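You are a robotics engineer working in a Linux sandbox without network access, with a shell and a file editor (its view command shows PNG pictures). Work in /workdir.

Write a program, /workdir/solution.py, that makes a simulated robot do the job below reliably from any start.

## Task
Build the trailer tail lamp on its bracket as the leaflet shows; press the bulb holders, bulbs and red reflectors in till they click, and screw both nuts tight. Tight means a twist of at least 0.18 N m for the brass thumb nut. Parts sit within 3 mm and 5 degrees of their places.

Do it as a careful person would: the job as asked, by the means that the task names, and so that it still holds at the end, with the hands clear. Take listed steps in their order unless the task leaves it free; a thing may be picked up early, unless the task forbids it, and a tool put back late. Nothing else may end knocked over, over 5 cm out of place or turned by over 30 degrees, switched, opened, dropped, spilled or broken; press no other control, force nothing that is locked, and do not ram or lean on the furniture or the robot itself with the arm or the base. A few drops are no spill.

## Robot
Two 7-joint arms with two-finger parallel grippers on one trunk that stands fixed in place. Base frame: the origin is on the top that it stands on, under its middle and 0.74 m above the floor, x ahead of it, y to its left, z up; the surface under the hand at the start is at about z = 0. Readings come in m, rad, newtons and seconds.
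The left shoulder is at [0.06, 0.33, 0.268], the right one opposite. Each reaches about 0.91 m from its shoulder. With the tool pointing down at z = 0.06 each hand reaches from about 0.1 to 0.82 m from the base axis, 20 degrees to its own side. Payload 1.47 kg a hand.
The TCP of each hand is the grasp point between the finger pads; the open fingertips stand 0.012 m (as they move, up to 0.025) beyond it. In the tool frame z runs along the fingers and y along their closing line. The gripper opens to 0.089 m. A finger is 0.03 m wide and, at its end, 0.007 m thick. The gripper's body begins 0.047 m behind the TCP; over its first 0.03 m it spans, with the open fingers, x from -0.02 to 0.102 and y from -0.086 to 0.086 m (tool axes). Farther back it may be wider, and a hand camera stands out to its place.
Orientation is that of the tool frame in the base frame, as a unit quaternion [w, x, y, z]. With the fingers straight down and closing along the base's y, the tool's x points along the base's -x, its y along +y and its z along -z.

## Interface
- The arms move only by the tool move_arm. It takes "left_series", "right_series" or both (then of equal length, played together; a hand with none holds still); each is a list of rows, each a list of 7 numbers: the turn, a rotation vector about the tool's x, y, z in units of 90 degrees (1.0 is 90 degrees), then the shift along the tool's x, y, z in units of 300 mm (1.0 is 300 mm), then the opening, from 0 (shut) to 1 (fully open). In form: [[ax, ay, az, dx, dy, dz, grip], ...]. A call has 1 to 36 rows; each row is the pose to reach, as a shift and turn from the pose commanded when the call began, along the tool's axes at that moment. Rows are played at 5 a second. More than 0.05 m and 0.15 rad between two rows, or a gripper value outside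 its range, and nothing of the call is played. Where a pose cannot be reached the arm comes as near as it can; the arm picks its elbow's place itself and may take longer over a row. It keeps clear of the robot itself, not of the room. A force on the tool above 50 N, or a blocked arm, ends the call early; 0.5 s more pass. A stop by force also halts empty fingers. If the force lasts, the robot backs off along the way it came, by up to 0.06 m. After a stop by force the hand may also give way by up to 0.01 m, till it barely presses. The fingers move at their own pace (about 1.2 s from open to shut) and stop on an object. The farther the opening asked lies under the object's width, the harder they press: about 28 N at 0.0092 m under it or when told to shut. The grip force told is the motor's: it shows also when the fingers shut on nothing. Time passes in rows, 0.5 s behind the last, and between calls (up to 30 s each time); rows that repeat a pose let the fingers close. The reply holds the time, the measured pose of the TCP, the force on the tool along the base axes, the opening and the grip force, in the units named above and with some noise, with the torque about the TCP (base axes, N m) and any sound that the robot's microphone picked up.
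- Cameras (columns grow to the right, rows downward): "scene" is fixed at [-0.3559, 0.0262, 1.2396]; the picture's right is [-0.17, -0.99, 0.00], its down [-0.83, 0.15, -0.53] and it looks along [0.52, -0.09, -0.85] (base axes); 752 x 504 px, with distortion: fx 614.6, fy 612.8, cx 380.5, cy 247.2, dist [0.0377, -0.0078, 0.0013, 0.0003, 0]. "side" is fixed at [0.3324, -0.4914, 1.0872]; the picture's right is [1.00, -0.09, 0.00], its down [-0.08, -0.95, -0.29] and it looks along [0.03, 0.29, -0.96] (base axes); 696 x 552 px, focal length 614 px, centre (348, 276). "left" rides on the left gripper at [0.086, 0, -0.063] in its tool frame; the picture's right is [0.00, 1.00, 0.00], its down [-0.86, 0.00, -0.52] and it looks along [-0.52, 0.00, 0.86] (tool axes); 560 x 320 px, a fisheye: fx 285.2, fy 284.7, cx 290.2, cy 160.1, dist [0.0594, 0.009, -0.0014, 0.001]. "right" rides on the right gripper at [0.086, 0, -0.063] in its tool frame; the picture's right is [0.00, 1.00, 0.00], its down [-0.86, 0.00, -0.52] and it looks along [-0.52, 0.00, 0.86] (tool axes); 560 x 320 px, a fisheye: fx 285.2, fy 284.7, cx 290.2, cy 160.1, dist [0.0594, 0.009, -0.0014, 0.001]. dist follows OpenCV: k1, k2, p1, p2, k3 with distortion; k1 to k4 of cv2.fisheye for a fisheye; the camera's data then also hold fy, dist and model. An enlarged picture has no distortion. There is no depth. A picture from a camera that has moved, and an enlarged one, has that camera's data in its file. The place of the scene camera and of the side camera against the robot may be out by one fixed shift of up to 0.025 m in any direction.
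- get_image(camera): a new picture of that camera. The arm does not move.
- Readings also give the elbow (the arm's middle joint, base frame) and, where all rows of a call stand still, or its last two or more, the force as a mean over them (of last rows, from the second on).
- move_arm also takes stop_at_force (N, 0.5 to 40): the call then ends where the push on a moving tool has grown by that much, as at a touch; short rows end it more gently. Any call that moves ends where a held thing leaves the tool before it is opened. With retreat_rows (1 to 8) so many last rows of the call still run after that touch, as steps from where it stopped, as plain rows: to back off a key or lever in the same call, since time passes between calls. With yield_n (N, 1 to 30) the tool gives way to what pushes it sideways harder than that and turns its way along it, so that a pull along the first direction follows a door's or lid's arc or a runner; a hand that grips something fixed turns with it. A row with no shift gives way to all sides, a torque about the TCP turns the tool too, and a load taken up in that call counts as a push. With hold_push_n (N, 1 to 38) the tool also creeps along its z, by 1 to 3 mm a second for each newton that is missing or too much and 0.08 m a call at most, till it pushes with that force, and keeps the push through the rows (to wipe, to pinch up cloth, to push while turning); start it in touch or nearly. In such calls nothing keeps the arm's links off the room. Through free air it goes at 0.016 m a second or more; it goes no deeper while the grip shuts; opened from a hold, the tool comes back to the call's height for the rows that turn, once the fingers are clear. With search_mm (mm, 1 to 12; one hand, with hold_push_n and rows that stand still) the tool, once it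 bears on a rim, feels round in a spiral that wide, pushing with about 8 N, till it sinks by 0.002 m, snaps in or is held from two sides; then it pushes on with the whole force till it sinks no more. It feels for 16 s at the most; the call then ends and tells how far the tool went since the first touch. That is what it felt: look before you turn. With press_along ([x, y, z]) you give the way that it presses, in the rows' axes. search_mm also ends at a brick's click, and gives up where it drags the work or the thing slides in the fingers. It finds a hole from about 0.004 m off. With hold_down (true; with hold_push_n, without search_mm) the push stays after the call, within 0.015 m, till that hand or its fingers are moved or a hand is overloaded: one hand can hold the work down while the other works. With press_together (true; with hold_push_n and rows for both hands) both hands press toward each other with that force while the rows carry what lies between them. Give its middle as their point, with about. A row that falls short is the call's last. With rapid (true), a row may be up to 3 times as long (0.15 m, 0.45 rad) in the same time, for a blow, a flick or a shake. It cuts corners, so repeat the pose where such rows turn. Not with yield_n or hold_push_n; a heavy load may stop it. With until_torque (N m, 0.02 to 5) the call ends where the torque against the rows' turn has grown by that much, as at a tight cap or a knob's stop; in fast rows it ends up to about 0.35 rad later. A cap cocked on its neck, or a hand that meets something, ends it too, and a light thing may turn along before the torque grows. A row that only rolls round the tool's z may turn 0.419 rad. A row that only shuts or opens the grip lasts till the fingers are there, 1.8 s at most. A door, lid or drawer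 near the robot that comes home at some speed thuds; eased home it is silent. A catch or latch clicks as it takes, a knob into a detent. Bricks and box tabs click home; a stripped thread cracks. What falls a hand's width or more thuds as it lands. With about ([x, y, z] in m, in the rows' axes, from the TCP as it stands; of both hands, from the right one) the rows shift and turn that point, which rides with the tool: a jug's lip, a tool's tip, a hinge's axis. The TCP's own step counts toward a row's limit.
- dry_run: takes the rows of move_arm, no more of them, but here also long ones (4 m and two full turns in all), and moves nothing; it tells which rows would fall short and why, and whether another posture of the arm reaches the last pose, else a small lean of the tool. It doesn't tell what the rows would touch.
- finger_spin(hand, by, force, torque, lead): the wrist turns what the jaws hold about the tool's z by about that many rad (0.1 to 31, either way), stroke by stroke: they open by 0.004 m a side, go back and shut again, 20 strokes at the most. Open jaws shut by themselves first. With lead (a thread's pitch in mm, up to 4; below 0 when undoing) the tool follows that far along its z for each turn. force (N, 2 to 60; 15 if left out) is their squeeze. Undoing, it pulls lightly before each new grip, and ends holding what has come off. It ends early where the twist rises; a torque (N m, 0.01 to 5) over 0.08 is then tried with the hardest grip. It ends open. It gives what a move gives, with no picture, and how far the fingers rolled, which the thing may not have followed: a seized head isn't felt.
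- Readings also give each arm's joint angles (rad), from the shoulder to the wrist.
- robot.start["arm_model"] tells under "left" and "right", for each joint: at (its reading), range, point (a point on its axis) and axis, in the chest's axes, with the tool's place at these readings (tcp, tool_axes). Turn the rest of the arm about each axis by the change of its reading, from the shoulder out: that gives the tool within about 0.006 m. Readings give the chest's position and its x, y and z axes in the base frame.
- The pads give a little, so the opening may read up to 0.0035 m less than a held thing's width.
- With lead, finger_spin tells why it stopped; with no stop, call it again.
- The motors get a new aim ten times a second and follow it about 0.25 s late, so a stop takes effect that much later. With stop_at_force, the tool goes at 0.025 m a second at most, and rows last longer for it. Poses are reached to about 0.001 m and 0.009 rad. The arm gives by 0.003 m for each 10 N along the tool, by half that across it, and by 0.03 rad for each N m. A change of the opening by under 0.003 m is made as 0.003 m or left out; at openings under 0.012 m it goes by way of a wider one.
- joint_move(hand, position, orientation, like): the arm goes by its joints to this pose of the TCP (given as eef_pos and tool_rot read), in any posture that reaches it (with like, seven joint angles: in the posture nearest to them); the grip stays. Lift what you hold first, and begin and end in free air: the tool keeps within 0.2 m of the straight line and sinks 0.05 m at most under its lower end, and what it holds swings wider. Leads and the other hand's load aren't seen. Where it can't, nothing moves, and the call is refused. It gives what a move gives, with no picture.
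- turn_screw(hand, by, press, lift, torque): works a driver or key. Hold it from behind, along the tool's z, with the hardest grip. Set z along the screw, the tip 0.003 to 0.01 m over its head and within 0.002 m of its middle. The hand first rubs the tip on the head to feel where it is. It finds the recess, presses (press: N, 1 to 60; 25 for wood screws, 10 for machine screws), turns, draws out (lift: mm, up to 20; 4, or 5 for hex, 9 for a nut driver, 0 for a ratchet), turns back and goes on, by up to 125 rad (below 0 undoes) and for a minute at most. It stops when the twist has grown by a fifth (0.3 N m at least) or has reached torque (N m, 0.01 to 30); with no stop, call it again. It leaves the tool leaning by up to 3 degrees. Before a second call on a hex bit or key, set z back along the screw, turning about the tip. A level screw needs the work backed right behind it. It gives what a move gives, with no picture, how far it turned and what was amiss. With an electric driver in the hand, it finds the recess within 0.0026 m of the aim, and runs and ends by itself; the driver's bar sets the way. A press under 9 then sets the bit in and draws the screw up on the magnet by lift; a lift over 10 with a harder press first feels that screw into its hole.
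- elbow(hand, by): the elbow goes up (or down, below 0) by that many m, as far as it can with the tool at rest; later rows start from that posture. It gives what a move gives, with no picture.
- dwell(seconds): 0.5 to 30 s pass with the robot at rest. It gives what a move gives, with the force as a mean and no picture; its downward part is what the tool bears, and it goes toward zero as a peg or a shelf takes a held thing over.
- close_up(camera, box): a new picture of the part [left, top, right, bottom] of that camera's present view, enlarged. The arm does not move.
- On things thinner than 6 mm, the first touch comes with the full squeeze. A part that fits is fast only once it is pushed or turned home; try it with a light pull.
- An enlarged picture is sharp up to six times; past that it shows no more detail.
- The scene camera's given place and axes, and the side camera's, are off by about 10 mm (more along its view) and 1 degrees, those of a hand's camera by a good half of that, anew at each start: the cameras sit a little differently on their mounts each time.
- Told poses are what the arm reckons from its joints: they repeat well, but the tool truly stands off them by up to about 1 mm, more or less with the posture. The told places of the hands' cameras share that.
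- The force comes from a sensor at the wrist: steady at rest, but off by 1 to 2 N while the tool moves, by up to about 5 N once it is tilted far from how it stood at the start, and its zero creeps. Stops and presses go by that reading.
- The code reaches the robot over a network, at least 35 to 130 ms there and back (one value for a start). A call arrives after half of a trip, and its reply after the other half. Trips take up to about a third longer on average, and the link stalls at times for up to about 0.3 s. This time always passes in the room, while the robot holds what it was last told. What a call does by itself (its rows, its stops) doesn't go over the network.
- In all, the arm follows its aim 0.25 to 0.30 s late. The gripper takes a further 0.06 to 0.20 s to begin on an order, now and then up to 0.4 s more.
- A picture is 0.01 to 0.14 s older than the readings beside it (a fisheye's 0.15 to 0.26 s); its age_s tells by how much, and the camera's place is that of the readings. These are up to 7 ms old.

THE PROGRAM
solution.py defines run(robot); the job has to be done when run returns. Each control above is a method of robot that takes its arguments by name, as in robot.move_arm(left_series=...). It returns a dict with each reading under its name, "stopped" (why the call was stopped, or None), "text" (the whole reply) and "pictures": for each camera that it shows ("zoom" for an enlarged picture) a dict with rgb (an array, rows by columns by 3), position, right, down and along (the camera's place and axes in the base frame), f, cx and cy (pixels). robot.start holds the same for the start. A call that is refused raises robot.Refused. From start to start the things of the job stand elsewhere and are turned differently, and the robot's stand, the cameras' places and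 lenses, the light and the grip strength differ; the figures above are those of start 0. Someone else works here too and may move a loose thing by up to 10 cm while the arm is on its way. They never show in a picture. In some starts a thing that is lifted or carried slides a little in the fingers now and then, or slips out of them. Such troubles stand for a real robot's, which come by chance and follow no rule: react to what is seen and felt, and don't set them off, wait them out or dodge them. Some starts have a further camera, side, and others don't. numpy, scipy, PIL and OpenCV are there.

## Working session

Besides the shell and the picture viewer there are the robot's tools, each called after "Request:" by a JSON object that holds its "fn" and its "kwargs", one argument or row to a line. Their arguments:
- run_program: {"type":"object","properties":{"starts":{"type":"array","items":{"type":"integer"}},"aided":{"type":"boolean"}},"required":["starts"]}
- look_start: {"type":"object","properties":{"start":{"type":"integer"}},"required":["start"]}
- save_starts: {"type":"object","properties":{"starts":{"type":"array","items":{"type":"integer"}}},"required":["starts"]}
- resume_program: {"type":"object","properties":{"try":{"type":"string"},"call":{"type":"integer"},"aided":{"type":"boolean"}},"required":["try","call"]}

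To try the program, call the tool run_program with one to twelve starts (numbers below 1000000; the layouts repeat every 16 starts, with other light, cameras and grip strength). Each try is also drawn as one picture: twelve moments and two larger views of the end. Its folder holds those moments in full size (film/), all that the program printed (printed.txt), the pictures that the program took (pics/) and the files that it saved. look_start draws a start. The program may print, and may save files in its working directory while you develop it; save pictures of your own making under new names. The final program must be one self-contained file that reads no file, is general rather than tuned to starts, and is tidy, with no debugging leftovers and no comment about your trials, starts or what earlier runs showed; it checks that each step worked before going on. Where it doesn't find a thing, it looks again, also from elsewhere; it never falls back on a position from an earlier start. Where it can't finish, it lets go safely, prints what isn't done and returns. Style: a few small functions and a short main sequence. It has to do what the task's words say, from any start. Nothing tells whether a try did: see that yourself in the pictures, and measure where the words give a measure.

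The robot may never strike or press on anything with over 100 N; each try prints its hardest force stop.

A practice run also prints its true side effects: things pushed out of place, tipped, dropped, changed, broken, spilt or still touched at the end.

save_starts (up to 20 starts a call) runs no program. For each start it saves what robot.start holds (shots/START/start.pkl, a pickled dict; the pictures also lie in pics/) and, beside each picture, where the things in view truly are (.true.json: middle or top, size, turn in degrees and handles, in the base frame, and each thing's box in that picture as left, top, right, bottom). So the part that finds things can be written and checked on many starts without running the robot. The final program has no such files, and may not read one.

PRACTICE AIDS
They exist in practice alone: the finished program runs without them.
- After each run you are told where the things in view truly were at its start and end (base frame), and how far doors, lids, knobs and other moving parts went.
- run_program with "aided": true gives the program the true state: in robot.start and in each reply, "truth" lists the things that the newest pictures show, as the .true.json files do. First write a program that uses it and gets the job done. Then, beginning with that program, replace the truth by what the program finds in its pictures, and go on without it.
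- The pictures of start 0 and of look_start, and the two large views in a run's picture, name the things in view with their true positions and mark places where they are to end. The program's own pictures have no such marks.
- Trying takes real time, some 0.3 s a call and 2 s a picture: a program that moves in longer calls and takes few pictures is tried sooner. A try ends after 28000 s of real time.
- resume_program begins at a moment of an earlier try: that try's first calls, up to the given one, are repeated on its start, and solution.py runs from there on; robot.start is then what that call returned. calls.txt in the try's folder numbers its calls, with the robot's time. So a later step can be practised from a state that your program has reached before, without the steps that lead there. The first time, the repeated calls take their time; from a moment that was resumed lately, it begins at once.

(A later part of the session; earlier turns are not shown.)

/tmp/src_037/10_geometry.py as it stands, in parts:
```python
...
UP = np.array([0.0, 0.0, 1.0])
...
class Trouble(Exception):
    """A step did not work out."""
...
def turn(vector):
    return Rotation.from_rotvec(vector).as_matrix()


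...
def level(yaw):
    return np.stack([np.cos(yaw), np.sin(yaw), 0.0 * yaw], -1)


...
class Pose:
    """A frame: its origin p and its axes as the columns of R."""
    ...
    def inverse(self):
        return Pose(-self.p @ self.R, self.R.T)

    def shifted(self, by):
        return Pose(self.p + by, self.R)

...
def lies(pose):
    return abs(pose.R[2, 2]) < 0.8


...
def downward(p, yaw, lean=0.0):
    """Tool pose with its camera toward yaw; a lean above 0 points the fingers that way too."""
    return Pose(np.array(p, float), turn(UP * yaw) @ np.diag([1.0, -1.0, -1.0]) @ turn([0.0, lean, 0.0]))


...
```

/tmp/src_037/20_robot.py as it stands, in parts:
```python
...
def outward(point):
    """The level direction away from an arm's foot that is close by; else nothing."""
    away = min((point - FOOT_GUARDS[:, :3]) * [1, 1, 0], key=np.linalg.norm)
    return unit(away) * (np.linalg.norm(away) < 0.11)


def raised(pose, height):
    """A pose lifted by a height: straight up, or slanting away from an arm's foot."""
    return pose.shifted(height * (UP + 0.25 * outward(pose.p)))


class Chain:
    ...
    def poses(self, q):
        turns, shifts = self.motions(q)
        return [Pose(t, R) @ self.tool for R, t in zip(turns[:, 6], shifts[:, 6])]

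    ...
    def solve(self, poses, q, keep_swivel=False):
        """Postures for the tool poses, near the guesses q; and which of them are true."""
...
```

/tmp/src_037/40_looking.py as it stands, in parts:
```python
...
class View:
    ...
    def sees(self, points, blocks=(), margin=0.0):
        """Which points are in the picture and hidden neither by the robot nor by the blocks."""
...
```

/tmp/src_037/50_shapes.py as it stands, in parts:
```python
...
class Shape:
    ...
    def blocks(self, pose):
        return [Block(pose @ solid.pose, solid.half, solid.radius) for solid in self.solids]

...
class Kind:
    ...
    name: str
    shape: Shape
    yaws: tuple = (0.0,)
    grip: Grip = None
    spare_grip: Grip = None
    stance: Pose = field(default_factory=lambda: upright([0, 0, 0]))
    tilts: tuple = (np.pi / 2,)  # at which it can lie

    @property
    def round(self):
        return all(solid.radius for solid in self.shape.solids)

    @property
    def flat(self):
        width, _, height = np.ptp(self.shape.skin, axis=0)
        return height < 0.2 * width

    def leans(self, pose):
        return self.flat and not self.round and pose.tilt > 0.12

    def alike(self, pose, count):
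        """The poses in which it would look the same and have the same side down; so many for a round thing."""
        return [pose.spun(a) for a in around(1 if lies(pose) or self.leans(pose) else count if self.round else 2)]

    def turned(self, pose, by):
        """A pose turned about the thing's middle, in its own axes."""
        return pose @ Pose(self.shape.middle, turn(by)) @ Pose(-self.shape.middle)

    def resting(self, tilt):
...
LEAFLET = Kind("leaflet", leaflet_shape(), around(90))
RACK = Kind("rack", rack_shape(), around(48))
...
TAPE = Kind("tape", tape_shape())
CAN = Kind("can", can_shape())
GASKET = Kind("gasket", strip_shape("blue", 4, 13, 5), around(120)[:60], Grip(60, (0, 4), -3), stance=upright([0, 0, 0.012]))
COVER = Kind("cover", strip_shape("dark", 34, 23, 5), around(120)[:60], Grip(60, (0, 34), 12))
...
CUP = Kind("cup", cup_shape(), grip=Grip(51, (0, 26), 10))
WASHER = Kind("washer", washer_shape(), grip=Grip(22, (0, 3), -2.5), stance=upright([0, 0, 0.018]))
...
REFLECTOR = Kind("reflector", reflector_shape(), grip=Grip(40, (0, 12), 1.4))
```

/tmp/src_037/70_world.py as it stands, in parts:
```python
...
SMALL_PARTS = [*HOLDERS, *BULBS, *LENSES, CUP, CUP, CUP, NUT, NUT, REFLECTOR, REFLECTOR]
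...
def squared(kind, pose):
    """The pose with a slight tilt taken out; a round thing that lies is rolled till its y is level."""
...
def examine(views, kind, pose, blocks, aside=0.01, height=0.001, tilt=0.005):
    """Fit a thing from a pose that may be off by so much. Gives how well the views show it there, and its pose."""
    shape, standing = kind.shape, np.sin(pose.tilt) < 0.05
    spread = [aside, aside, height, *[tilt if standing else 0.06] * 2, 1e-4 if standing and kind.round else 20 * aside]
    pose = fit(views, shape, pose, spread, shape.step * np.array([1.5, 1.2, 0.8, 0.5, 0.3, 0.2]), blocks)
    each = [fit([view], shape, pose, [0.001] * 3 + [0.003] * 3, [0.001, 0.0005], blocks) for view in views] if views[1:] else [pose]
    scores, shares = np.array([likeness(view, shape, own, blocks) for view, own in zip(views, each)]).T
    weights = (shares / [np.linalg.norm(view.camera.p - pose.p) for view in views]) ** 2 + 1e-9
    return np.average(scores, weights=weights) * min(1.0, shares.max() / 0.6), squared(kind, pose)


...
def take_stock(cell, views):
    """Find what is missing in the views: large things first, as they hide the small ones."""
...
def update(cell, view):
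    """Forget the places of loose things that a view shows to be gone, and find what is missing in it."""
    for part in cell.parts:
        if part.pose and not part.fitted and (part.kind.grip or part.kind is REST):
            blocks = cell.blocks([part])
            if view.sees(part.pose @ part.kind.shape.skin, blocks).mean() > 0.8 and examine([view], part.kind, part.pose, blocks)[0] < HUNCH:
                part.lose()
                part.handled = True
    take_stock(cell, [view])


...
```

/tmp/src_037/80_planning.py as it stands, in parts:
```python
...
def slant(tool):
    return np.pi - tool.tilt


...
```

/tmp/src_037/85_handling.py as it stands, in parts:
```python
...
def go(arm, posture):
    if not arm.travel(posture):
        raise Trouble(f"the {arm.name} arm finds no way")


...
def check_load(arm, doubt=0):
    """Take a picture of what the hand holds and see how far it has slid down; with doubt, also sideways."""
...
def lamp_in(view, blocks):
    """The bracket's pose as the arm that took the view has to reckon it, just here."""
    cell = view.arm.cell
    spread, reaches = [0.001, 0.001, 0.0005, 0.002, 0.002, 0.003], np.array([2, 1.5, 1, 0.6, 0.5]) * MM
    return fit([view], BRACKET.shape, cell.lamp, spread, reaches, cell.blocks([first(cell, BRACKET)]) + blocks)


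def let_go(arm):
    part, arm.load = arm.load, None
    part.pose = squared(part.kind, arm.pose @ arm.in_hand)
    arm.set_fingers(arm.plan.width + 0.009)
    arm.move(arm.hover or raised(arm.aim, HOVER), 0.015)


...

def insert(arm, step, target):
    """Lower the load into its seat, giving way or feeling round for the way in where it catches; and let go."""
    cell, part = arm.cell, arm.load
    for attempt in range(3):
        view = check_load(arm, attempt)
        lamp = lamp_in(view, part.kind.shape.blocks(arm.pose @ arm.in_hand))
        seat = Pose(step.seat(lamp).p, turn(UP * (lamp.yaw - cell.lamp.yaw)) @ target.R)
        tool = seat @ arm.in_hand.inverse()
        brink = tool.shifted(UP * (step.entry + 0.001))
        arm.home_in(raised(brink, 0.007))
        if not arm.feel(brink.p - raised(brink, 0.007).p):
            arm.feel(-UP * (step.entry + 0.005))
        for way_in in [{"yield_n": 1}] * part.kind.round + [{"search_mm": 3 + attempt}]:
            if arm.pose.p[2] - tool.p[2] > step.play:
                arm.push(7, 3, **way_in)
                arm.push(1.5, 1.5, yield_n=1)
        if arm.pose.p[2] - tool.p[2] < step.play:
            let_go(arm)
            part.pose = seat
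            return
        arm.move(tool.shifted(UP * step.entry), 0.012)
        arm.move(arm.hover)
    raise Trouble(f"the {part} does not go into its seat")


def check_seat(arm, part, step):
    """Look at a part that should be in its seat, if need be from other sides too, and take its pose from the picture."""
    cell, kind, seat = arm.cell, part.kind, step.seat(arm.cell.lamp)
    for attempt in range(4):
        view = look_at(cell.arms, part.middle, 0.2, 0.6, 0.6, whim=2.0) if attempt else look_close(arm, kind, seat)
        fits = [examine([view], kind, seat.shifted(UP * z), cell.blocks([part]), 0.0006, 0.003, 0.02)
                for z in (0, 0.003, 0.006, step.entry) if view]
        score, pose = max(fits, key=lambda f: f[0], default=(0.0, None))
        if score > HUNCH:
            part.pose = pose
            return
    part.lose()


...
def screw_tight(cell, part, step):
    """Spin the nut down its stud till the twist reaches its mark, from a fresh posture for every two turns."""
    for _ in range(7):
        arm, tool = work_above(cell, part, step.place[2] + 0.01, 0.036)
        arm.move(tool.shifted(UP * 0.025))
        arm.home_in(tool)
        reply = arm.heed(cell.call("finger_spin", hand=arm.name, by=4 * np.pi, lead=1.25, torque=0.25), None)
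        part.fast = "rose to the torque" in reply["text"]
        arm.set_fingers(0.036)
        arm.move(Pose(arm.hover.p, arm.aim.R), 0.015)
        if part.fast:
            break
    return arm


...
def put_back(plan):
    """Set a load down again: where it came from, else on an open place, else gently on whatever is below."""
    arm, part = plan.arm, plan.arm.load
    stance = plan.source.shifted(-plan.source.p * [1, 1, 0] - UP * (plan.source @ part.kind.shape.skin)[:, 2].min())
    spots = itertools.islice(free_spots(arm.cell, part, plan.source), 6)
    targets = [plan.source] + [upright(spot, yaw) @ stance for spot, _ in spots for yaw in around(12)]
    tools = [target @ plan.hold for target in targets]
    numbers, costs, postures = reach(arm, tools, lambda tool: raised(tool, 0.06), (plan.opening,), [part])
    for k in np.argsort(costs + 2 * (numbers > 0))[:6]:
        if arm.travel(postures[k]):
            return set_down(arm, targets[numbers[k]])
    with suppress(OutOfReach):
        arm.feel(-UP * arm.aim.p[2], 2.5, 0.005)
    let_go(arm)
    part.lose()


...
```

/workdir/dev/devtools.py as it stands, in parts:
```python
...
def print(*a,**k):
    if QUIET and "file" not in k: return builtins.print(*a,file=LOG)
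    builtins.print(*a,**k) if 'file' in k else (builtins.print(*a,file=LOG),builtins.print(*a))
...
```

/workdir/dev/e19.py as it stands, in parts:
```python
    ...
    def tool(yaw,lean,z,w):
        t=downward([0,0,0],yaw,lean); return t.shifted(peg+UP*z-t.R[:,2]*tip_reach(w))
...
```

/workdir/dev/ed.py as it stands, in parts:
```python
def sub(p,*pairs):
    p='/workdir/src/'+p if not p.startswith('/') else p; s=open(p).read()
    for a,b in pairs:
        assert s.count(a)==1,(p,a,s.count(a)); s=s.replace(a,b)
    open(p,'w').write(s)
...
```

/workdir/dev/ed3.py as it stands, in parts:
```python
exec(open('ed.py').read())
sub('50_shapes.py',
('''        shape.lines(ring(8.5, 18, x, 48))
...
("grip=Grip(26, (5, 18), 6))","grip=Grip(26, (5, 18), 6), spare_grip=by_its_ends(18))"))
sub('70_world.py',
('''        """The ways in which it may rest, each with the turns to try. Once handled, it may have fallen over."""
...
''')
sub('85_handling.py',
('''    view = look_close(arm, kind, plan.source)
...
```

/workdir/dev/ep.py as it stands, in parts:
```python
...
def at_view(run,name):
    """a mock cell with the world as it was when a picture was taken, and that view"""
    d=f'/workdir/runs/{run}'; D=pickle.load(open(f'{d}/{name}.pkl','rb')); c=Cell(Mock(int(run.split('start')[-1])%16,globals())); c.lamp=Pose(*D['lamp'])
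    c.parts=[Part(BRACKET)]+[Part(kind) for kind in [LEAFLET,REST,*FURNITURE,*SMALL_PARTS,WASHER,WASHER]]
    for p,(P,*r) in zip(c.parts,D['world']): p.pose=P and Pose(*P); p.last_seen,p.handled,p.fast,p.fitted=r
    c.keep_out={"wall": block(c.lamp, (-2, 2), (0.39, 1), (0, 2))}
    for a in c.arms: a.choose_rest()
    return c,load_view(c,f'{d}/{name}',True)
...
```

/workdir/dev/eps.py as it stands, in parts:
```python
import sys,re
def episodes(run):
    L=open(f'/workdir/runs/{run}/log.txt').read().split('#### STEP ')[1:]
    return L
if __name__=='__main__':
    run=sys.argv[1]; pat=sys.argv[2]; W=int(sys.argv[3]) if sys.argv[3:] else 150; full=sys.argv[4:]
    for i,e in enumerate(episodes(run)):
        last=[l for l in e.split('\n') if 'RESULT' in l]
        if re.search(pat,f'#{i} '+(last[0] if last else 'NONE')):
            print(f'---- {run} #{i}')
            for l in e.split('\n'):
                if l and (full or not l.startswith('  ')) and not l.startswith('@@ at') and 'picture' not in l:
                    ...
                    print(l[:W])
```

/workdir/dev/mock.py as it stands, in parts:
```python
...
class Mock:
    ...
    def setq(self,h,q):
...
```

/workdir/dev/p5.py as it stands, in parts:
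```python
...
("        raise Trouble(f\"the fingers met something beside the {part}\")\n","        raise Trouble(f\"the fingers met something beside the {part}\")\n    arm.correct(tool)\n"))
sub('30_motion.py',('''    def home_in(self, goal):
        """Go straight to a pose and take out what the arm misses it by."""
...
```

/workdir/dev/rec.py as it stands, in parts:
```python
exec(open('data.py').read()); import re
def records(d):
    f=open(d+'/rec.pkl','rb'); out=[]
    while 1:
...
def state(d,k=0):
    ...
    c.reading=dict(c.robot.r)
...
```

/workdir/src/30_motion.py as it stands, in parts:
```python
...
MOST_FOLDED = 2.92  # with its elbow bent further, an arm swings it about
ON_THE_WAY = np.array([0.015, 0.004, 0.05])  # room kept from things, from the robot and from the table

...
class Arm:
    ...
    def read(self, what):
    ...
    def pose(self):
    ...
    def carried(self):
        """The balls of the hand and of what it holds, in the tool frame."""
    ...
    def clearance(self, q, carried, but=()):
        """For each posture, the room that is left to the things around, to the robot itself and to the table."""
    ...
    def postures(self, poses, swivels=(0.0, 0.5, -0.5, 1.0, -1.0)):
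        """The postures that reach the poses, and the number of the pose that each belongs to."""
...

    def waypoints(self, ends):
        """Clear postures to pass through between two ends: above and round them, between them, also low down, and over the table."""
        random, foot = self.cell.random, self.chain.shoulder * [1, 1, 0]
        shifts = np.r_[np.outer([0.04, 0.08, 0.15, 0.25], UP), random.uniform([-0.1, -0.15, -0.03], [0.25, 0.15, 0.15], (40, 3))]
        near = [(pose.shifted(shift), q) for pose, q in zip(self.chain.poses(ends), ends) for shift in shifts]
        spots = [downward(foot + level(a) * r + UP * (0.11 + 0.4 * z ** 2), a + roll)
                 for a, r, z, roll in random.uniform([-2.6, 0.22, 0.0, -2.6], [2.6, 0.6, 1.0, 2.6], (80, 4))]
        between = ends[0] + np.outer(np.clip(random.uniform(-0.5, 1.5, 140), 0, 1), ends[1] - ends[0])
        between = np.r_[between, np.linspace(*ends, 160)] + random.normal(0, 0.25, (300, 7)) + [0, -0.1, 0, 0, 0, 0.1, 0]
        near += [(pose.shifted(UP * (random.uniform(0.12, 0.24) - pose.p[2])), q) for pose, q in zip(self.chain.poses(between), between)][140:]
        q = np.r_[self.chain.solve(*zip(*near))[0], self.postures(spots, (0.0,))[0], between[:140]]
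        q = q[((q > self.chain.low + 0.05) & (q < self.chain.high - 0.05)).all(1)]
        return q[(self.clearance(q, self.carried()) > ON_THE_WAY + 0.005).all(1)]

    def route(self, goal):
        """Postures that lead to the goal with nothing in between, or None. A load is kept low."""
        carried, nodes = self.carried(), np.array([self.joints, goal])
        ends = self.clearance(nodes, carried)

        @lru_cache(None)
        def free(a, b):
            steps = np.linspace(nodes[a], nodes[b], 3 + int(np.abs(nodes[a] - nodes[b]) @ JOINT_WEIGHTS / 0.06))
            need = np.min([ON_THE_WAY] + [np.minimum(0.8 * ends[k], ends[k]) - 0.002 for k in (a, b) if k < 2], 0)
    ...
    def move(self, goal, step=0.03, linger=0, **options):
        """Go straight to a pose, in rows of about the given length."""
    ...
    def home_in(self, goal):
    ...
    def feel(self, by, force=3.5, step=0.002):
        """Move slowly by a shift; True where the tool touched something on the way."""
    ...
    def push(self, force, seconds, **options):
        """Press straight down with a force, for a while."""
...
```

```bash
cd /workdir/dev; export OMP_NUM_THREADS=1 OPENBLAS_NUM_THREADS=1; cat > u5.py <<'EOF'
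exec(open('rec.py').read()); import time,sys
d,k,i,name,q,goal,hold,w=pickle.load(open('carries.pkl','rb'))[4]
c=state(d,k); a=c.arms[name=='right']; c.robot.setq(name,q); c.reading=dict(c.robot.r); c.reading[name+'_gripper_width']=w
a.load,a.in_hand=c.parts[i],Pose(*hold).inverse(); a.load.pose=None
print(q.round(2),goal.round(2),a.clearance(np.array([q,goal]),a.carried()))
for p,r in zip(a.chain.poses(np.linspace(q,goal,9)),a.clearance(np.linspace(q,goal,9),a.carried())): print(p.p.round(2),round(slant(p),2),r)
for n in range(14):
    way=a.route(goal); print(way and [p.p.round(2) for p in a.chain.poses(np.array(way))])
EOF
timeout 570 python3 -u u5.py; python3 eps.py 037_start129 "#9 " 120 full | sed -n 1,50p | cut -c1-100
```

```text
[ 2.74  0.66 -0.54  1.82 -0.37  1.44  2.45] [ 1.22  0.32  0.    2.02 -0.2   1.37 -0.26] [[0.1    0.0014 0.0609]
 [0.0806 0.0654 0.058 ]]
[-0.1   0.07  0.09] 0.96 [0.1    0.0014 0.0609]
[-0.05  0.07  0.08] 0.91 [0.0953 0.0012 0.0535]
[-0.    0.08  0.08] 0.86 [ 0.0543 -0.0455  0.0471]
[0.04 0.07 0.08] 0.81 [ 0.0227 -0.0619  0.0423]
[0.08 0.07 0.08] 0.76 [ 0.0191 -0.0218  0.0405]
[0.12 0.06 0.08] 0.71 [ 0.0231 -0.0523  0.0412]
[0.16 0.04 0.09] 0.67 [ 0.0313 -0.0408  0.0444]
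[0.2  0.03 0.09] 0.63 [0.0568 0.0045 0.0502]
[0.23 0.01 0.1 ] 0.59 [0.0806 0.0654 0.058 ]
None
None
None
None
None
None
None
None
[array([-0.28, -0.03,  0.16]), array([-0.12, -0.15,  0.39]), array([ 0.05, -0.09,  0.2 ]), array([0.23, 0.01, 0.1 ])]
None
[array([-0.23,  0.07,  0.17]), array([-0.23, -0.02,  0.17]), array([-0.09, -0.13,  0.22]), array([ 0.04, -0.1 ,  0.36]), array([0.23, 0.01, 0.1 ])]
None
None
[array([-0.29,  0.06,  0.17]), array([-0.13, -0.21,  0.29]), array([-0.  , -0.09,  0.33]), array([ 0.18, -0.05,  0.11]), array([0.23, 0.01, 0.1 ])]
---- 037_start129 #9
9 white bulb at call 636 clock 1326
== white bulb RELAY right cost2.8 slants .96 .59 open0.037  from [-.056 .065 .012 ] to [ .231 -.010 
 [637] 1347s move_ r p[.219,-.250,.137] F[1.1,-.6,-1.0] w0.036 
 [638] 1353s joint r p[.449,-.067,.39] F[1.5,-.5,-2.0] w0.036 
 [639] 1356s joint r p[.280,-.207,.332] F[1.2,-.6,-.7] w0.036 
 [640] 1358s joint r p[-.116,-.195,.213] F[.8,-.3,-.4] w0.036 
 [641] 1364s joint r p[-.155,.073,.071] F[1.1,-.5,-2.0] w0.036 
v0643 white bulb .79 -> [-.055 .065 .009] yaw3.053 tilt1.537
 [644] 1367s move_ r p[-.136,.072,.058] F[1.2,-.7,-1.9] w0.036 
 [645] 1368s move_ r p[-.136,.072,.058] F[1.3,-.6,-2.1] w0.036 
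 [646] 1368s move_ r p[-.138,.071,.058] F[1.1,-.5,-1.7] w0.036 
 [647] 1371s move_ r {'stop_at_force': 5} p[-.096,.068,.029] F[1.3,-.8,-2.0] w0.036 
 [648] 1372s move_ r p[-.097,.068,.029] F[1.2,-.4,-1.9] w0.036 
 [649] 1373s move_ r p[-.096,.069,.029] F[1.0,-.6,-2.1] w0.036 
 [650] 1374s move_ r p[-.096,.069,.029] F[1.1,-.7,-2.1] w0.018 
 [651] 1376s move_ r p[-.096,.068,.089] F[1.2,-.5,-2.1] w0.018 
the right arm finds no way; trying again
 [652] 1385s move_ l p[.328,.476,.692] F[-.4,.0,-.4] w0.028 
 [653] 1386s move_ r p[-.155,.073,.071] F[1.4,-.5,-1.8] w0.018 
 [654] 1400s joint r p[-.180,-.128,.14] F[1.0,-.6,-.7] w0.018 
 [655] 1402s joint r p[-.106,-.159,.210] F[1.2,-.7,-1.0] w0.018 
 [656] 1405s joint r p[.198,-.155,.419] F[1.0,-.3,-.9] w0.018 
 [657] 1407s joint r p[.344,.096,.241] F[1.1,-.6,-1.3] w0.018 
 [658] joint_move REFUSED it found no way there; nothing moved {'position': [.208, .168, .089], 'lik
 [659] 1409s joint r p[.300,.165,.147] F[1.1,-.4,-1.1] w0.018 
 [660] 1410s joint r p[.207,.168,.088] F[1.1,-.4,-1.1] w0.018 
check_load: v0662 shift [-1.7 -.6 1.2] turn [-. . .] edges .32
 [663] 1413s move_ r p[.208,.167,.050] F[1.1,-.3,-1.1] w0.018 
 [664] 1416s move_ r {'stop_at_force': 2.5} p[.208,.168,.03] F[1.2,-.2,-.7] w0.018 stopped in row 16
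 [665] 1418s move_ r p[.208,.167,.030] F[1.2,-.3,-1.3] w0.028 
 [666] 1419s move_ r p[.207,.167,.088] F[1.6,-.3,-1.3] w0.028 
== white bulb RELAY right cost2.9 slants .96 .59 open0.037  from [.211 .209 .009] to [ .231 -.010 . 
 [667] 1446s move_ r p[.208,.168,.088] F[1.4,-.3,-1.2] w0.037 
 [668] 1447s joint r p[.203,.111,.068] F[1.1,-.3,-.8] w0.037 
v0670 white bulb .62 -> [.208 .209 .009] yaw-1.648 tilt1.527
v0670 white bulb .35 -> [.205 .169 .000] yaw0.000 tilt0.000
v0670 white bulb .36 -> [.205 .174 .043] yaw-3.142 tilt3.142
v0670 white bulb .68 -> [.208 .209 .009] yaw-1.650 tilt1.532
v0670 white bulb .65 -> [.208 .209 .009] yaw-1.643 tilt1.530
v0670 white bulb .66 -> [.208 .209 .009] yaw-1.642 tilt1.530
v0670 white bulb .49 -> [.203 .153 .009] yaw1.491 tilt1.524
v0670 white bulb .45 -> [.203 .153 .009] yaw1.490 tilt1.536
v0670 white bulb .69 -> [.208 .209 .009] yaw-1.656 tilt1.528
 [671] 1450s move_ r p[.201,.128,.059] F[1.4,-.5,-.7] w0.037 
 [672] 1453s move_ r {'stop_at_force': 5} p[.204,.168,.029] F[1.2,-.3,-1.0] w0.037 
 [673] 1454s move_ r p[.205,.168,.030] F[1.5,-.4,-1.1] w0.037 
 [674] 1454s move_ r p[.205,.168,.029] F[1.2,-.3,-.9] w0.037 
 [675] 1456s move_ r p[.205,.168,.029] F[1.3,-.4,-1.1] w0.018 
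 [676] 1458s move_ r p[.204,.167,.089] F[1.4,-.4,-.9] w0.018 
```

```bash
cd /workdir/dev; export OMP_NUM_THREADS=1 OPENBLAS_NUM_THREADS=1; cat > /tmp/e.py <<'EOF'
exec(open('ed.py').read())
between('30_motion.py','    def waypoints(self, ends):','    def route(self, goal):','''    def waypoints(self, ends):
        """Clear postures to pass through: round two ends, between them (also low down), toward the rest posture and over the table."""
        random, foot = self.cell.random, self.chain.shoulder * [1, 1, 0]
        shifts = np.r_[np.outer([0.04, 0.08, 0.15, 0.25], UP), random.uniform([-0.1, -0.15, -0.03], [0.25, 0.15, 0.15], (40, 3))]
        near = [(pose.shifted(shift), q) for pose, q in zip(self.chain.poses(ends), ends) for shift in shifts]
        low = np.linspace(*ends, 160) + random.normal(0, 0.25, (160, 7))
        near += [(pose.shifted(UP * (random.uniform(0.12, 0.24) - pose.p[2])), q) for pose, q in zip(self.chain.poses(low), low)]
        spots = [downward(foot + level(a) * r + UP * (0.11 + 0.4 * z ** 2), a + roll)
                 for a, r, z, roll in random.uniform([-2.9, 0.22, 0.0, -2.6], [2.9, 0.6, 1.0, 2.6], (90, 4))]
        between = ends[0] + np.outer(np.clip(random.uniform(-0.5, 1.5, 200), 0, 1), ends[1] - ends[0])
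        between += np.outer(np.clip(random.uniform(-1, 1, 200), 0, 1), [0, 1, 0, 1, 0, 1, 0]) * (FOLDED - between)
        q = np.r_[self.chain.solve(*zip(*near))[0], self.postures(spots, (0.0,))[0], between + random.normal(0, 0.25, between.shape)]
        q = q[((q > self.chain.low + 0.05) & (q < self.chain.high - 0.05)).all(1)]
        return q[(self.clearance(q, self.carried()) > ON_THE_WAY + 0.005).all(1)]

''')
sub('30_motion.py',('ON_THE_WAY = ','FOLDED = np.array([0.0, -0.6, 0.0, 2.1, 0.0, 1.5, 0.0])  # the hand drawn in close to the arm\'s own column\nON_THE_WAY = '),('toward the rest posture','drawn in'))
EOF
python3 /tmp/e.py; timeout 570 python3 -u u5.py | tail -14;  timeout 570 python3 -u u4.py
```

```text
[array([-0.17,  0.09,  0.13]), array([-0.24, -0.2 ,  0.32]), array([-0.04, -0.1 ,  0.54]), array([ 0.06, -0.07,  0.31]), array([0.23, 0.01, 0.1 ])]
None
[array([-0.22,  0.1 ,  0.14]), array([-0.16, -0.15,  0.13]), array([-0.09, -0.14,  0.3 ]), array([ 0.03, -0.09,  0.21]), array([ 0.2 , -0.14,  0.16]), array([0.23, 0.01, 0.1 ])]
None
[array([-0.16,  0.04,  0.15]), array([-0.24, -0.12,  0.16]), array([-0.1 , -0.12,  0.51]), array([0.15, 0.02, 0.38]), array([0.23, 0.01, 0.1 ])]
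None
None
None
None
[array([-0.23,  0.05,  0.13]), array([-0.15, -0.25,  0.47]), array([ 0.03, -0.03,  0.55]), array([0.23, 0.01, 0.1 ])]
[array([-0.1 ,  0.07,  0.17]), array([-0.26, -0.16,  0.15]), array([-0.05, -0.14,  0.34]), array([0.22, 0.07, 0.46]), array([0.23, 0.01, 0.1 ])]
[array([-0.31, -0.02,  0.28]), array([-0.14, -0.18,  0.5 ]), array([ 0.01, -0.05,  0.54]), array([ 0.31, -0.12,  0.12]), array([0.23, 0.01, 0.1 ])]
None
None
134 19 right 0.20/4/4.0 0.20/4/4.2 0.16/4/4.4 0.36/5/5.6 0.15/6/6.4 0.58/6/6.1 1.7s
134 2 right 0.16/2/3.3 0.16/2/3.2 0.17/3/3.4 0.17/2/3.5 0.19/3/3.6 0.17/3/3.5 0.7s
134 13 right 0.25/3/4.5 0.23/4/5.7 0.35/2/4.1 0.27/3/4.7 0.21/3/5.0 0.23/4/5.0 1.5s
134 17 right 0.16/2/3.3 0.20/3/3.2 0.17/3/3.0 0.16/3/3.5 0.17/3/3.2 0.17/2/3.1 0.8s
129 9 right 0.54/5/5.1 none 0.30/6/6.0 none 0.51/5/4.7 none 4.1s
113 8 left 0.21/2/2.1 0.16/3/2.3 0.15/4/2.6 0.15/4/2.3 0.14/3/2.4 0.13/3/2.2 1.1s
118 13 right 0.25/3/4.5 0.23/4/5.7 0.35/2/4.1 0.27/3/4.7 0.21/3/5.0 0.23/4/5.0 1.5s
117 10 right 0.18/3/3.7 0.14/3/3.6 0.19/3/3.7 0.15/3/3.7 0.16/3/3.9 0.14/4/3.8 1.8s
141 13 right 0.14/2/0.3 0.14/2/0.3 0.14/2/0.3 0.14/2/0.3 0.14/2/0.3 0.14/2/0.3 0.6s
128 5 right 0.12/1/1.5 0.12/1/1.5 0.12/1/1.5 0.12/1/1.5 0.12/1/1.5 0.12/1/1.5 0.0s
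```

```bash
cd /workdir/dev; export OMP_NUM_THREADS=1 OPENBLAS_NUM_THREADS=1; cat > /tmp/e.py <<'EOF'
exec(open('ed.py').read())
between('85_handling.py','def insert(arm, step, target):','def check_seat(','''def lower_in(arm, step, tool, attempt):
    """Lower the load toward a tool pose, giving way or feeling round for the way in where it catches. True once it is in."""
    brink = tool.shifted(UP * (step.entry + 0.001) + 0.001 * (1 + attempt) * outward(tool.p))
    with suppress(OutOfReach):
        arm.home_in(raised(brink, 0.007))
        if not arm.feel(brink.p - raised(brink, 0.007).p):
            arm.feel(-UP * (step.entry + 0.005))
        for way_in in [{"yield_n": 1}] * step.kind.round + [{"search_mm": 3 + attempt}]:
            if arm.pose.p[2] - tool.p[2] > step.play:
                arm.push(7, 3, **way_in)
                arm.push(1.5, 1.5, yield_n=1)
        if arm.pose.p[2] - tool.p[2] < step.play:
            return True
        arm.move(brink, 0.012)
    return False


def insert(arm, step, target):
    """Look at the load and at its seat, put it in and let go."""
    cell, part = arm.cell, arm.load
    for attempt in range(3):
        view = check_load(arm, attempt)
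        lamp = lamp_in(view, part.kind.shape.blocks(arm.pose @ arm.in_hand))
        seat = Pose(step.seat(lamp).p, turn(UP * (lamp.yaw - cell.lamp.yaw)) @ target.R)
        if lower_in(arm, step, seat @ arm.in_hand.inverse(), attempt):
            let_go(arm)
            part.pose = seat
            return
        arm.move(arm.hover, 0.015)
    raise Trouble(f"the {part} does not go into its seat")


''')
sub('85_handling.py',('''        arm.move(Pose(arm.hover.p, arm.aim.R), 0.015)
''','''        with suppress(OutOfReach):
            arm.move(Pose(arm.hover.p, arm.aim.R), 0.015)
'''))
sub('70_world.py',('''            blocks = cell.blocks([part])
            if view.sees(part.pose @ part.kind.shape.skin, blocks).mean() > 0.8 and''','''            blocks = [*cell.blocks([part]), *cell.keep_out.values()]
            if view.sees(part.pose @ part.kind.shape.skin, blocks).mean() > 0.8 and'''),
('''    return np.average(scores, weights=weights) * min(1.0, shares.max() / 0.6), squared(kind, pose)''',
'''    return np.average(scores, weights=weights) * min(1.0, shares.max() / 0.6) * kind.credit(pose), squared(kind, pose)'''))
sub('50_shapes.py',('''    @property
    def flat(self):
        width, _, height = np.ptp(self.shape.skin, axis=0)
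        return height < 0.2 * width
''','''    @property
    def slenderness(self):
        width, _, height = np.ptp(self.shape.skin, axis=0)
        return height / width

    @property
    def flat(self):
        return self.slenderness < 0.2

    def credit(self, pose):
        """How far a pose is to be believed: a squat thing seldom stays on its edge."""
        return 0.75 if lies(pose) and self.slenderness < 0.6 else 1.0
'''))
EOF
python3 /tmp/e.py; cat > u6.py <<'EOF'
exec(open('ep.py').read())
print({k.name:round(k.slenderness,2) for k in [*SMALL_PARTS,WASHER,LEAFLET,GASKET,COVER,TAPE,CAN,RACK]})
for run,name,i,P in pickle.load(open('found.pkl','rb')):
    if run[:3]=='037' and lies(Pose(*P)):
        c,v=at_view(run,name); c.keep_out={}; p=c.parts[i]; 
        if p.kind in(CUP,REFLECTOR): take_stock(c,[v]); print(run,name,p,p.pose and p.pose.p,[(round(s,2),m.round(2)) for s,k,m in c.hunches if k is p.kind])
EOF
timeout 500 python3 -u u6.py; cat t20.py
```

```text
{'orange holder': np.float64(1.17), 'red holder': np.float64(1.17), 'white holder': np.float64(1.17), 'orange bulb': np.float64(2.29), 'red bulb': np.float64(2.29), 'white bulb': np.float64(2.29), 'orange lens': np.float64(0.75), 'red lens': np.float64(0.75), 'white lens': np.float64(0.75), 'cup': np.float64(0.51), 'nut': np.float64(0.7), 'reflector': np.float64(0.36), 'washer': np.float64(0.14), 'leaflet': np.float64(0.62), 'gasket': np.float64(0.01), 'cover': np.float64(0.12), 'tape': np.float64(0.44), 'can': np.float64(1.18), 'rack': np.float64(0.18)}
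037_start129 v0113 reflector None [(np.float64(0.42), array([ 0.17, -0.26,  0.02]))]
037_start129 v1181 reflector None [(np.float64(0.46), array([ 0.24, -0.25,  0.07]))]
037_start134 v0240 cup [ 0.3533 -0.2743  0.0016] []
037_start134 v0269 cup None [(np.float64(0.5), array([ 0.18, -0.11,  0.03])), (np.float64(0.43), array([ 0.36, -0.28,  0.01])), (np.float64(0.4), array([ 0.23, -0.11,  0.03])), (np.float64(0.39), array([ 0.36, -0.26,  0.01]))]
037_start134 v0281 cup None [(np.float64(0.43), array([ 0.18, -0.29,  0.03])), (np.float64(0.39), array([ 0.17, -0.29,  0.03])), (np.float64(0.38), array([ 0.17, -0.18,  0.03])), (np.float64(0.37), array([ 0.17, -0.18,  0.03]))]
037_start134 v1171 reflector None [(np.float64(0.42), array([ 0.17, -0.24,  0.03]))]
037_start134 v1200 reflector None [(np.float64(0.42), array([ 0.18, -0.25,  0.03]))]
037_start134 v1281 reflector None [(np.float64(0.47), array([ 0.23, -0.24,  0.07]))]
"""planner on recorded layouts"""
exec(open('data.py').read()); import time,sys
from multiprocessing import Pool
def world(d):
    s=int(d.split('start')[-1]); c=Cell(Mock(s%16,globals())); c.lamp=Pose(*pickle.load(open(d+'/cal.pkl','rb'))['lamp'])
    c.parts=[Part(BRACKET,c.lamp)]+[Part(k) for k in [LEAFLET,REST,*FURNITURE,*SMALL_PARTS,WASHER,WASHER]]; T=pickle.load(open(d+'/truth.pkl','rb'))
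    for p,(n,P) in zip(c.parts,pickle.load(open(d+'/stock.pkl','rb'))):
        p.pose=P and Pose(*P)
        if not P and p.kind is not REST and 'bulb' not in n:
            ok=c.lamp@grid((-.5,.5),(-.3,.3),.05); ok=ok[gap(np.c_[ok,np.full(len(ok),.07)][:,None],c.own+c.blocks())>0]; p.pose=upright(ok[np.argmin(np.linalg.norm(ok-[.5,0,0],axis=1))])
        if 'bulb' in n:
            t=[t for t in T if t['name']==n.replace(' ',' lamp ')][0]
            if not P or np.linalg.norm(p.middle-t['centre'])>.01: p.pose=upright(np.array(t['centre'])-[0,0,.0095],np.radians(t['yaw']))@LYING
    lf=c.parts[1]
    if (c.lamp.inverse()@lf.pose.p)[1]>.3: lf.pose=c.lamp@upright([-.069,.176,0])
    c.keep_out={"wall": block(c.lamp, (-2, 2), (0.39, 1), (0, 2))}
    for a in c.arms: a.choose_rest()
    return c
def job(d):
    c=world(d); out=[]; t0=time.time()
    for st in STEPS:
        part=min([p for p in c.parts if p.kind is st.kind and not p.fitted],key=lambda p:np.linalg.norm(p.middle-st.seat(c.lamp).p)); s=st.kind.name.split()[-1][:4]; t=time.time(); whim=0; note=False
        try:
            for k in range(6):
                plan,fitting=plan_next(c,part,st,whim); a=plan.arm; s+=f' {a.name[0]}{plan.cost:.1f}'+(f'/{slant(plan.source@plan.hold):.1f}' if slant(plan.source@plan.hold)>.05 else '')+(f'\\{slant(plan.target@plan.hold):.1f}' if slant(plan.target@plan.hold)>.05 else '')
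                note|=plan.cost>3.5
                try:
                    a.plan=plan; a.set_fingers(plan.opening); go(a,plan.above_source); a.move(plan.source@plan.grab); a.set_fingers(plan.width); a.load,a.in_hand,part.pose=part,plan.hold.inverse(),None
                    a.move(raised(a.aim,.06)); go(a,plan.above_target); a.move(plan.target@plan.hold); let_go(a); part.pose=plan.target
                except Trouble as e: s+=' NOWAY'+'+'*bool(a.load); a.load=None; part.pose=plan.source; whim+=.3; note=True; continue
                if fitting: break
            else: s+=' LOOP'; note=True
            part.pose=st.seat(c.lamp)
            if st.finish is press_home: a,T=work_above(c,part,part.pose.p[2]+st.kind.shape.skin[:,2].max(),st.fingers,np.arange(-3,7)*.2); s+=f" P{a.name[0]}{slant(T):.1f}"; note|=slant(T)>.3
            if st.finish is screw_tight: a,T=work_above(c,part,part.pose.p[2]+.014,.036); s+=f" S{a.name[0]}"+"f"*int(abs(a.joints[4])>2)
        except (Trouble,Stuck) as e:
            s+=f' FAIL({e}) at {part.pose and part.pose.p.round(3)}'; note=True
            for a in c.arms: a.load=None
        part.pose,part.fitted=st.seat(c.lamp),True
        if note: out.append(s+(f' [{time.time()-t:.0f}s]' if time.time()-t>20 else ''))
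        if os.environ.get("V"): print(d[-2:],s,round(time.time()-t),flush=True)
    return d[-2:],round(time.time()-t0),'; '.join(out)
if __name__=='__main__':
    with Pool(2,maxtasksperchild=1) as p:
        for r in p.imap(job,[r for r in RUNS if r[-2:] in sys.argv[1:]] or RUNS): print(*r,flush=True)
```

```bash
cd /workdir/dev; export OMP_NUM_THREADS=1 OPENBLAS_NUM_THREADS=1; ls -d ../runs/01[56]_start* | sed 's/.*start//' | paste -sd' '; python3 -m pyflakes --version 2>/dev/null; (timeout 2400 python3 -u t20.py > /tmp/t20.out 2>&1 &); sleep 570; cat /tmp/t20.out
```

```text
0 1 34 35 36 37 38 39 41 43 44 45 46 47
   mock: falls short [ 0.159  -0.167   0.0902]
   mock: falls short [0.0811 0.2011 0.094 ]
t0 167 bulb r5.6/0.8\0.8 r1.0 Pr0.0 [30s]
   mock: falls short [ 0.1667 -0.3757  0.0927]
   mock: falls short [ 0.1667 -0.3757  0.0927]
t1 241 bulb l4.7/0.4\1.2 r1.4 Pr0.0 [37s]; refl r5.3/0.4\0.4 Pr0.4 [34s]
34 104 
35 119 bulb l4.0/0.8\0.8 l2.2/0.6\1.0 l0.1 Pl0.0 [37s]
36 106 
   mock: falls short [ 0.1439587  -0.4198072   0.09946373]
37 117 
   mock: falls short [ 0.12554493 -0.44868395  0.09661748]
```

```bash
pgrep -fa t20.py | head -3; for i in $(seq 55); do pgrep -f t20.py >/dev/null || break; sleep 10; done; cat /tmp/t20.out
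```

```text
   mock: falls short [ 0.159  -0.167   0.0902]
   mock: falls short [0.0811 0.2011 0.094 ]
t0 167 bulb r5.6/0.8\0.8 r1.0 Pr0.0 [30s]
   mock: falls short [ 0.1667 -0.3757  0.0927]
   mock: falls short [ 0.1667 -0.3757  0.0927]
t1 241 bulb l4.7/0.4\1.2 r1.4 Pr0.0 [37s]; refl r5.3/0.4\0.4 Pr0.4 [34s]
34 104 
35 119 bulb l4.0/0.8\0.8 l2.2/0.6\1.0 l0.1 Pl0.0 [37s]
36 106 
   mock: falls short [ 0.1439587  -0.4198072   0.09946373]
37 117 
   mock: falls short [ 0.12554493 -0.44868395  0.09661748]
   mock: falls short [ 0.16588422 -0.37645519  0.09265316]
   mock: falls short [ 0.16588432 -0.37645525  0.09265302]
38 223 bulb r4.1/0.6\1.0 r1.1 Pr0.0 [46s]; cove r3.8/0.4\0.4; refl r5.9/0.4\0.4 Pr0.4 [39s]
39 102 
   mock: falls short [0.1889031  0.39130406 0.08876608]
41 116 bulb l4.2/1.0\0.6 l0.2 Pl0.0
   mock: falls short [-0.06599366  0.11197517  0.09412577]
43 136 bulb r3.7/0.4\1.2 r0.1 Pr0.0; bulb r4.0/0.4\1.2 r0.1 Pr0.0; bulb l3.6/0.4\1.2 l0.2 Pl0.0
44 84 bulb l4.8/0.4\1.2 l0.2 Pl0.0
   mock: falls short [0.16177887 0.25332705 0.10347857]
45 104 bulb l4.6/0.4\1.2 l0.1 Pl0.0; bulb l5.6/0.8\0.8 l0.1 Pl0.0 [31s]
46 99 
47 77 
```

```bash
cd /workdir; cat > src/00_about.py <<'EOF'
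"""Build the trailer tail lamp on its bracket, in the leaflet's order.

The hands' cameras are calibrated on the bracket, and every thing on the bench is found by laying a model of its
edges and colours over their pictures. Each part is then looked at from close by, gripped, stood up on the bench
if it lies, looked at again in the hand and lowered into its seat by feel. Holders, bulbs and reflectors are pressed
till they click, and the nuts are spun down to 0.25 N m. A picture of the seat confirms each step; a part that has
been moved or has slipped is searched for and fitted anew. The main sequence is run(), at the end.
"""
EOF
cat > dev/final.sh <<'EOF'
#!/bin/bash
cd /workdir; cat src/[0-8]*.py | sed -e :a -e '/^\n*$/{$d;N;ba' -e '}' > solution.py; python3 -m py_compile solution.py
EOF
chmod +x dev/final.sh; dev/final.sh; wc solution.py; python3 - <<'EOF'
import ast,re,collections
s=open('/workdir/solution.py').read(); t=ast.parse(s)
words=collections.Counter(re.findall(r'[A-Za-z_]\w*',s))
names=set()
for n in ast.walk(t):
    if isinstance(n,(ast.FunctionDef,ast.ClassDef)): names.add(n.name)
    elif isinstance(n,ast.Name) and isinstance(n.ctx,ast.Store): names.add(n.id)
    elif isinstance(n,ast.Attribute) and isinstance(n.ctx,ast.Store): names.add(n.attr)
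    elif isinstance(n,ast.arg): names.add(n.arg)
    elif isinstance(n,ast.alias): names.add(n.asname or n.name)
print('used once:',[n for n in names if words[n]<2])
for f in ast.walk(t):
    if isinstance(f,ast.FunctionDef):
        st={n.id for n in ast.walk(f) if isinstance(n,ast.Name) and isinstance(n.ctx,ast.Store)}|{a.arg for a in f.args.args}
        ld={n.id for n in ast.walk(f) if isinstance(n,ast.Name) and isinstance(n.ctx,ast.Load)}
        u=st-ld-{'_','self'}
        if u: print(f.name,u)
print('longest',sorted((f.end_lineno-f.lineno,f.name) for f in ast.walk(t) if isinstance(f,ast.FunctionDef))[-5:], 'max line',max(map(len,s.splitlines())))
print([l.strip() for l in s.splitlines() if '#' in l and '-----' not in l])
print(re.findall(r'.*(?:open\(|pickle|truth|debug|TODO).*',s))
EOF
sed -n 1,12p solution.py; tail -5 solution.py; cp -r src /tmp/src_038; cp solution.py /tmp/solution_038.py
```

```text
 1854 11925 94099 solution.py
used once: ['__matmul__', '__str__']
recover {'attempt'}
longest [(21, 'survey'), (26, 'match_edges'), (31, 'pick_up'), (32, 'guesses'), (32, 'route')] max line 169
['FOOT_GUARDS = np.array([[x, y, z, radius] for y in (-0.33, 0.33)  # balls that the robot keeps its hands out of', 'MOST_FOLDED = 2.92  # with its elbow bent further, an arm swings it about', "FOLDED = np.array([0.0, -0.6, 0.0, 2.1, 0.0, 1.5, 0.0])  # the hand drawn in close to the arm's own column", 'ON_THE_WAY = np.array([0.015, 0.004, 0.05])  # room kept from things, from the robot and from the table', "COLOURS = {  # ranges of hue, of saturation, of brightness against the table's and against that nearby", 'TONES = ((-60, 300, 6), (0, 1, 0.12), (0, 2.5, 0.15), (0, 2.5, 0.1))  # the scales of these four, and how softly a range ends', 'tilts: tuple = (np.pi / 2,)  # at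 which it can lie', 'SURE, HUNCH = 0.55, 0.3  # the likeness from which a thing counts as seen, or as worth a closer look']
[]
"""Build the trailer tail lamp on its bracket, in the leaflet's order.

The hands' cameras are calibrated on the bracket, and every thing on the bench is found by laying a model of its
edges and colours over their pictures. Each part is then looked at from close by, gripped, stood up on the bench
if it lies, looked at again in the hand and lowered into its seat by feel. Holders, bulbs and reflectors are pressed
till they click, and the nuts are spun down to 0.25 N m. A picture of the seat confirms each step; a part that has
been moved or has slipped is searched for and fitted anew. The main sequence is run(), at the end.
"""
import itertools
from contextlib import suppress
from dataclasses import dataclass, field
from functools import cached_property, lru_cache
        print(f"Stopped: {trouble}. Not fitted: {', '.join(step.kind.name for step in left)}.")
    for arm in cell.arms:
        if arm.rest is not None and not arm.resting:
            with suppress(Trouble, robot.Refused):
                arm.park()
```

```bash
cd /workdir; python3 - <<'EOF'
exec(open('dev/ed.py').read())
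sub('85_handling.py',('''    for arm in cell.arms:
        for attempt in range(4):''','''    for arm in cell.arms:
        for _ in range(4):'''))
sub('00_about.py',('at the end.\n"""\n','at the end.\n"""\n\n'))
EOF
dev/final.sh; cp solution.py /tmp/solution_038.py; rm -rf /tmp/src_038; cp -r src /tmp/src_038; md5sum solution.py; df -h /workdir | tail -1
```

```text
31517bb866a7c68a19b9923bbf657499  solution.py
/dev/vda        252G  7.3G   74G   9% /
```

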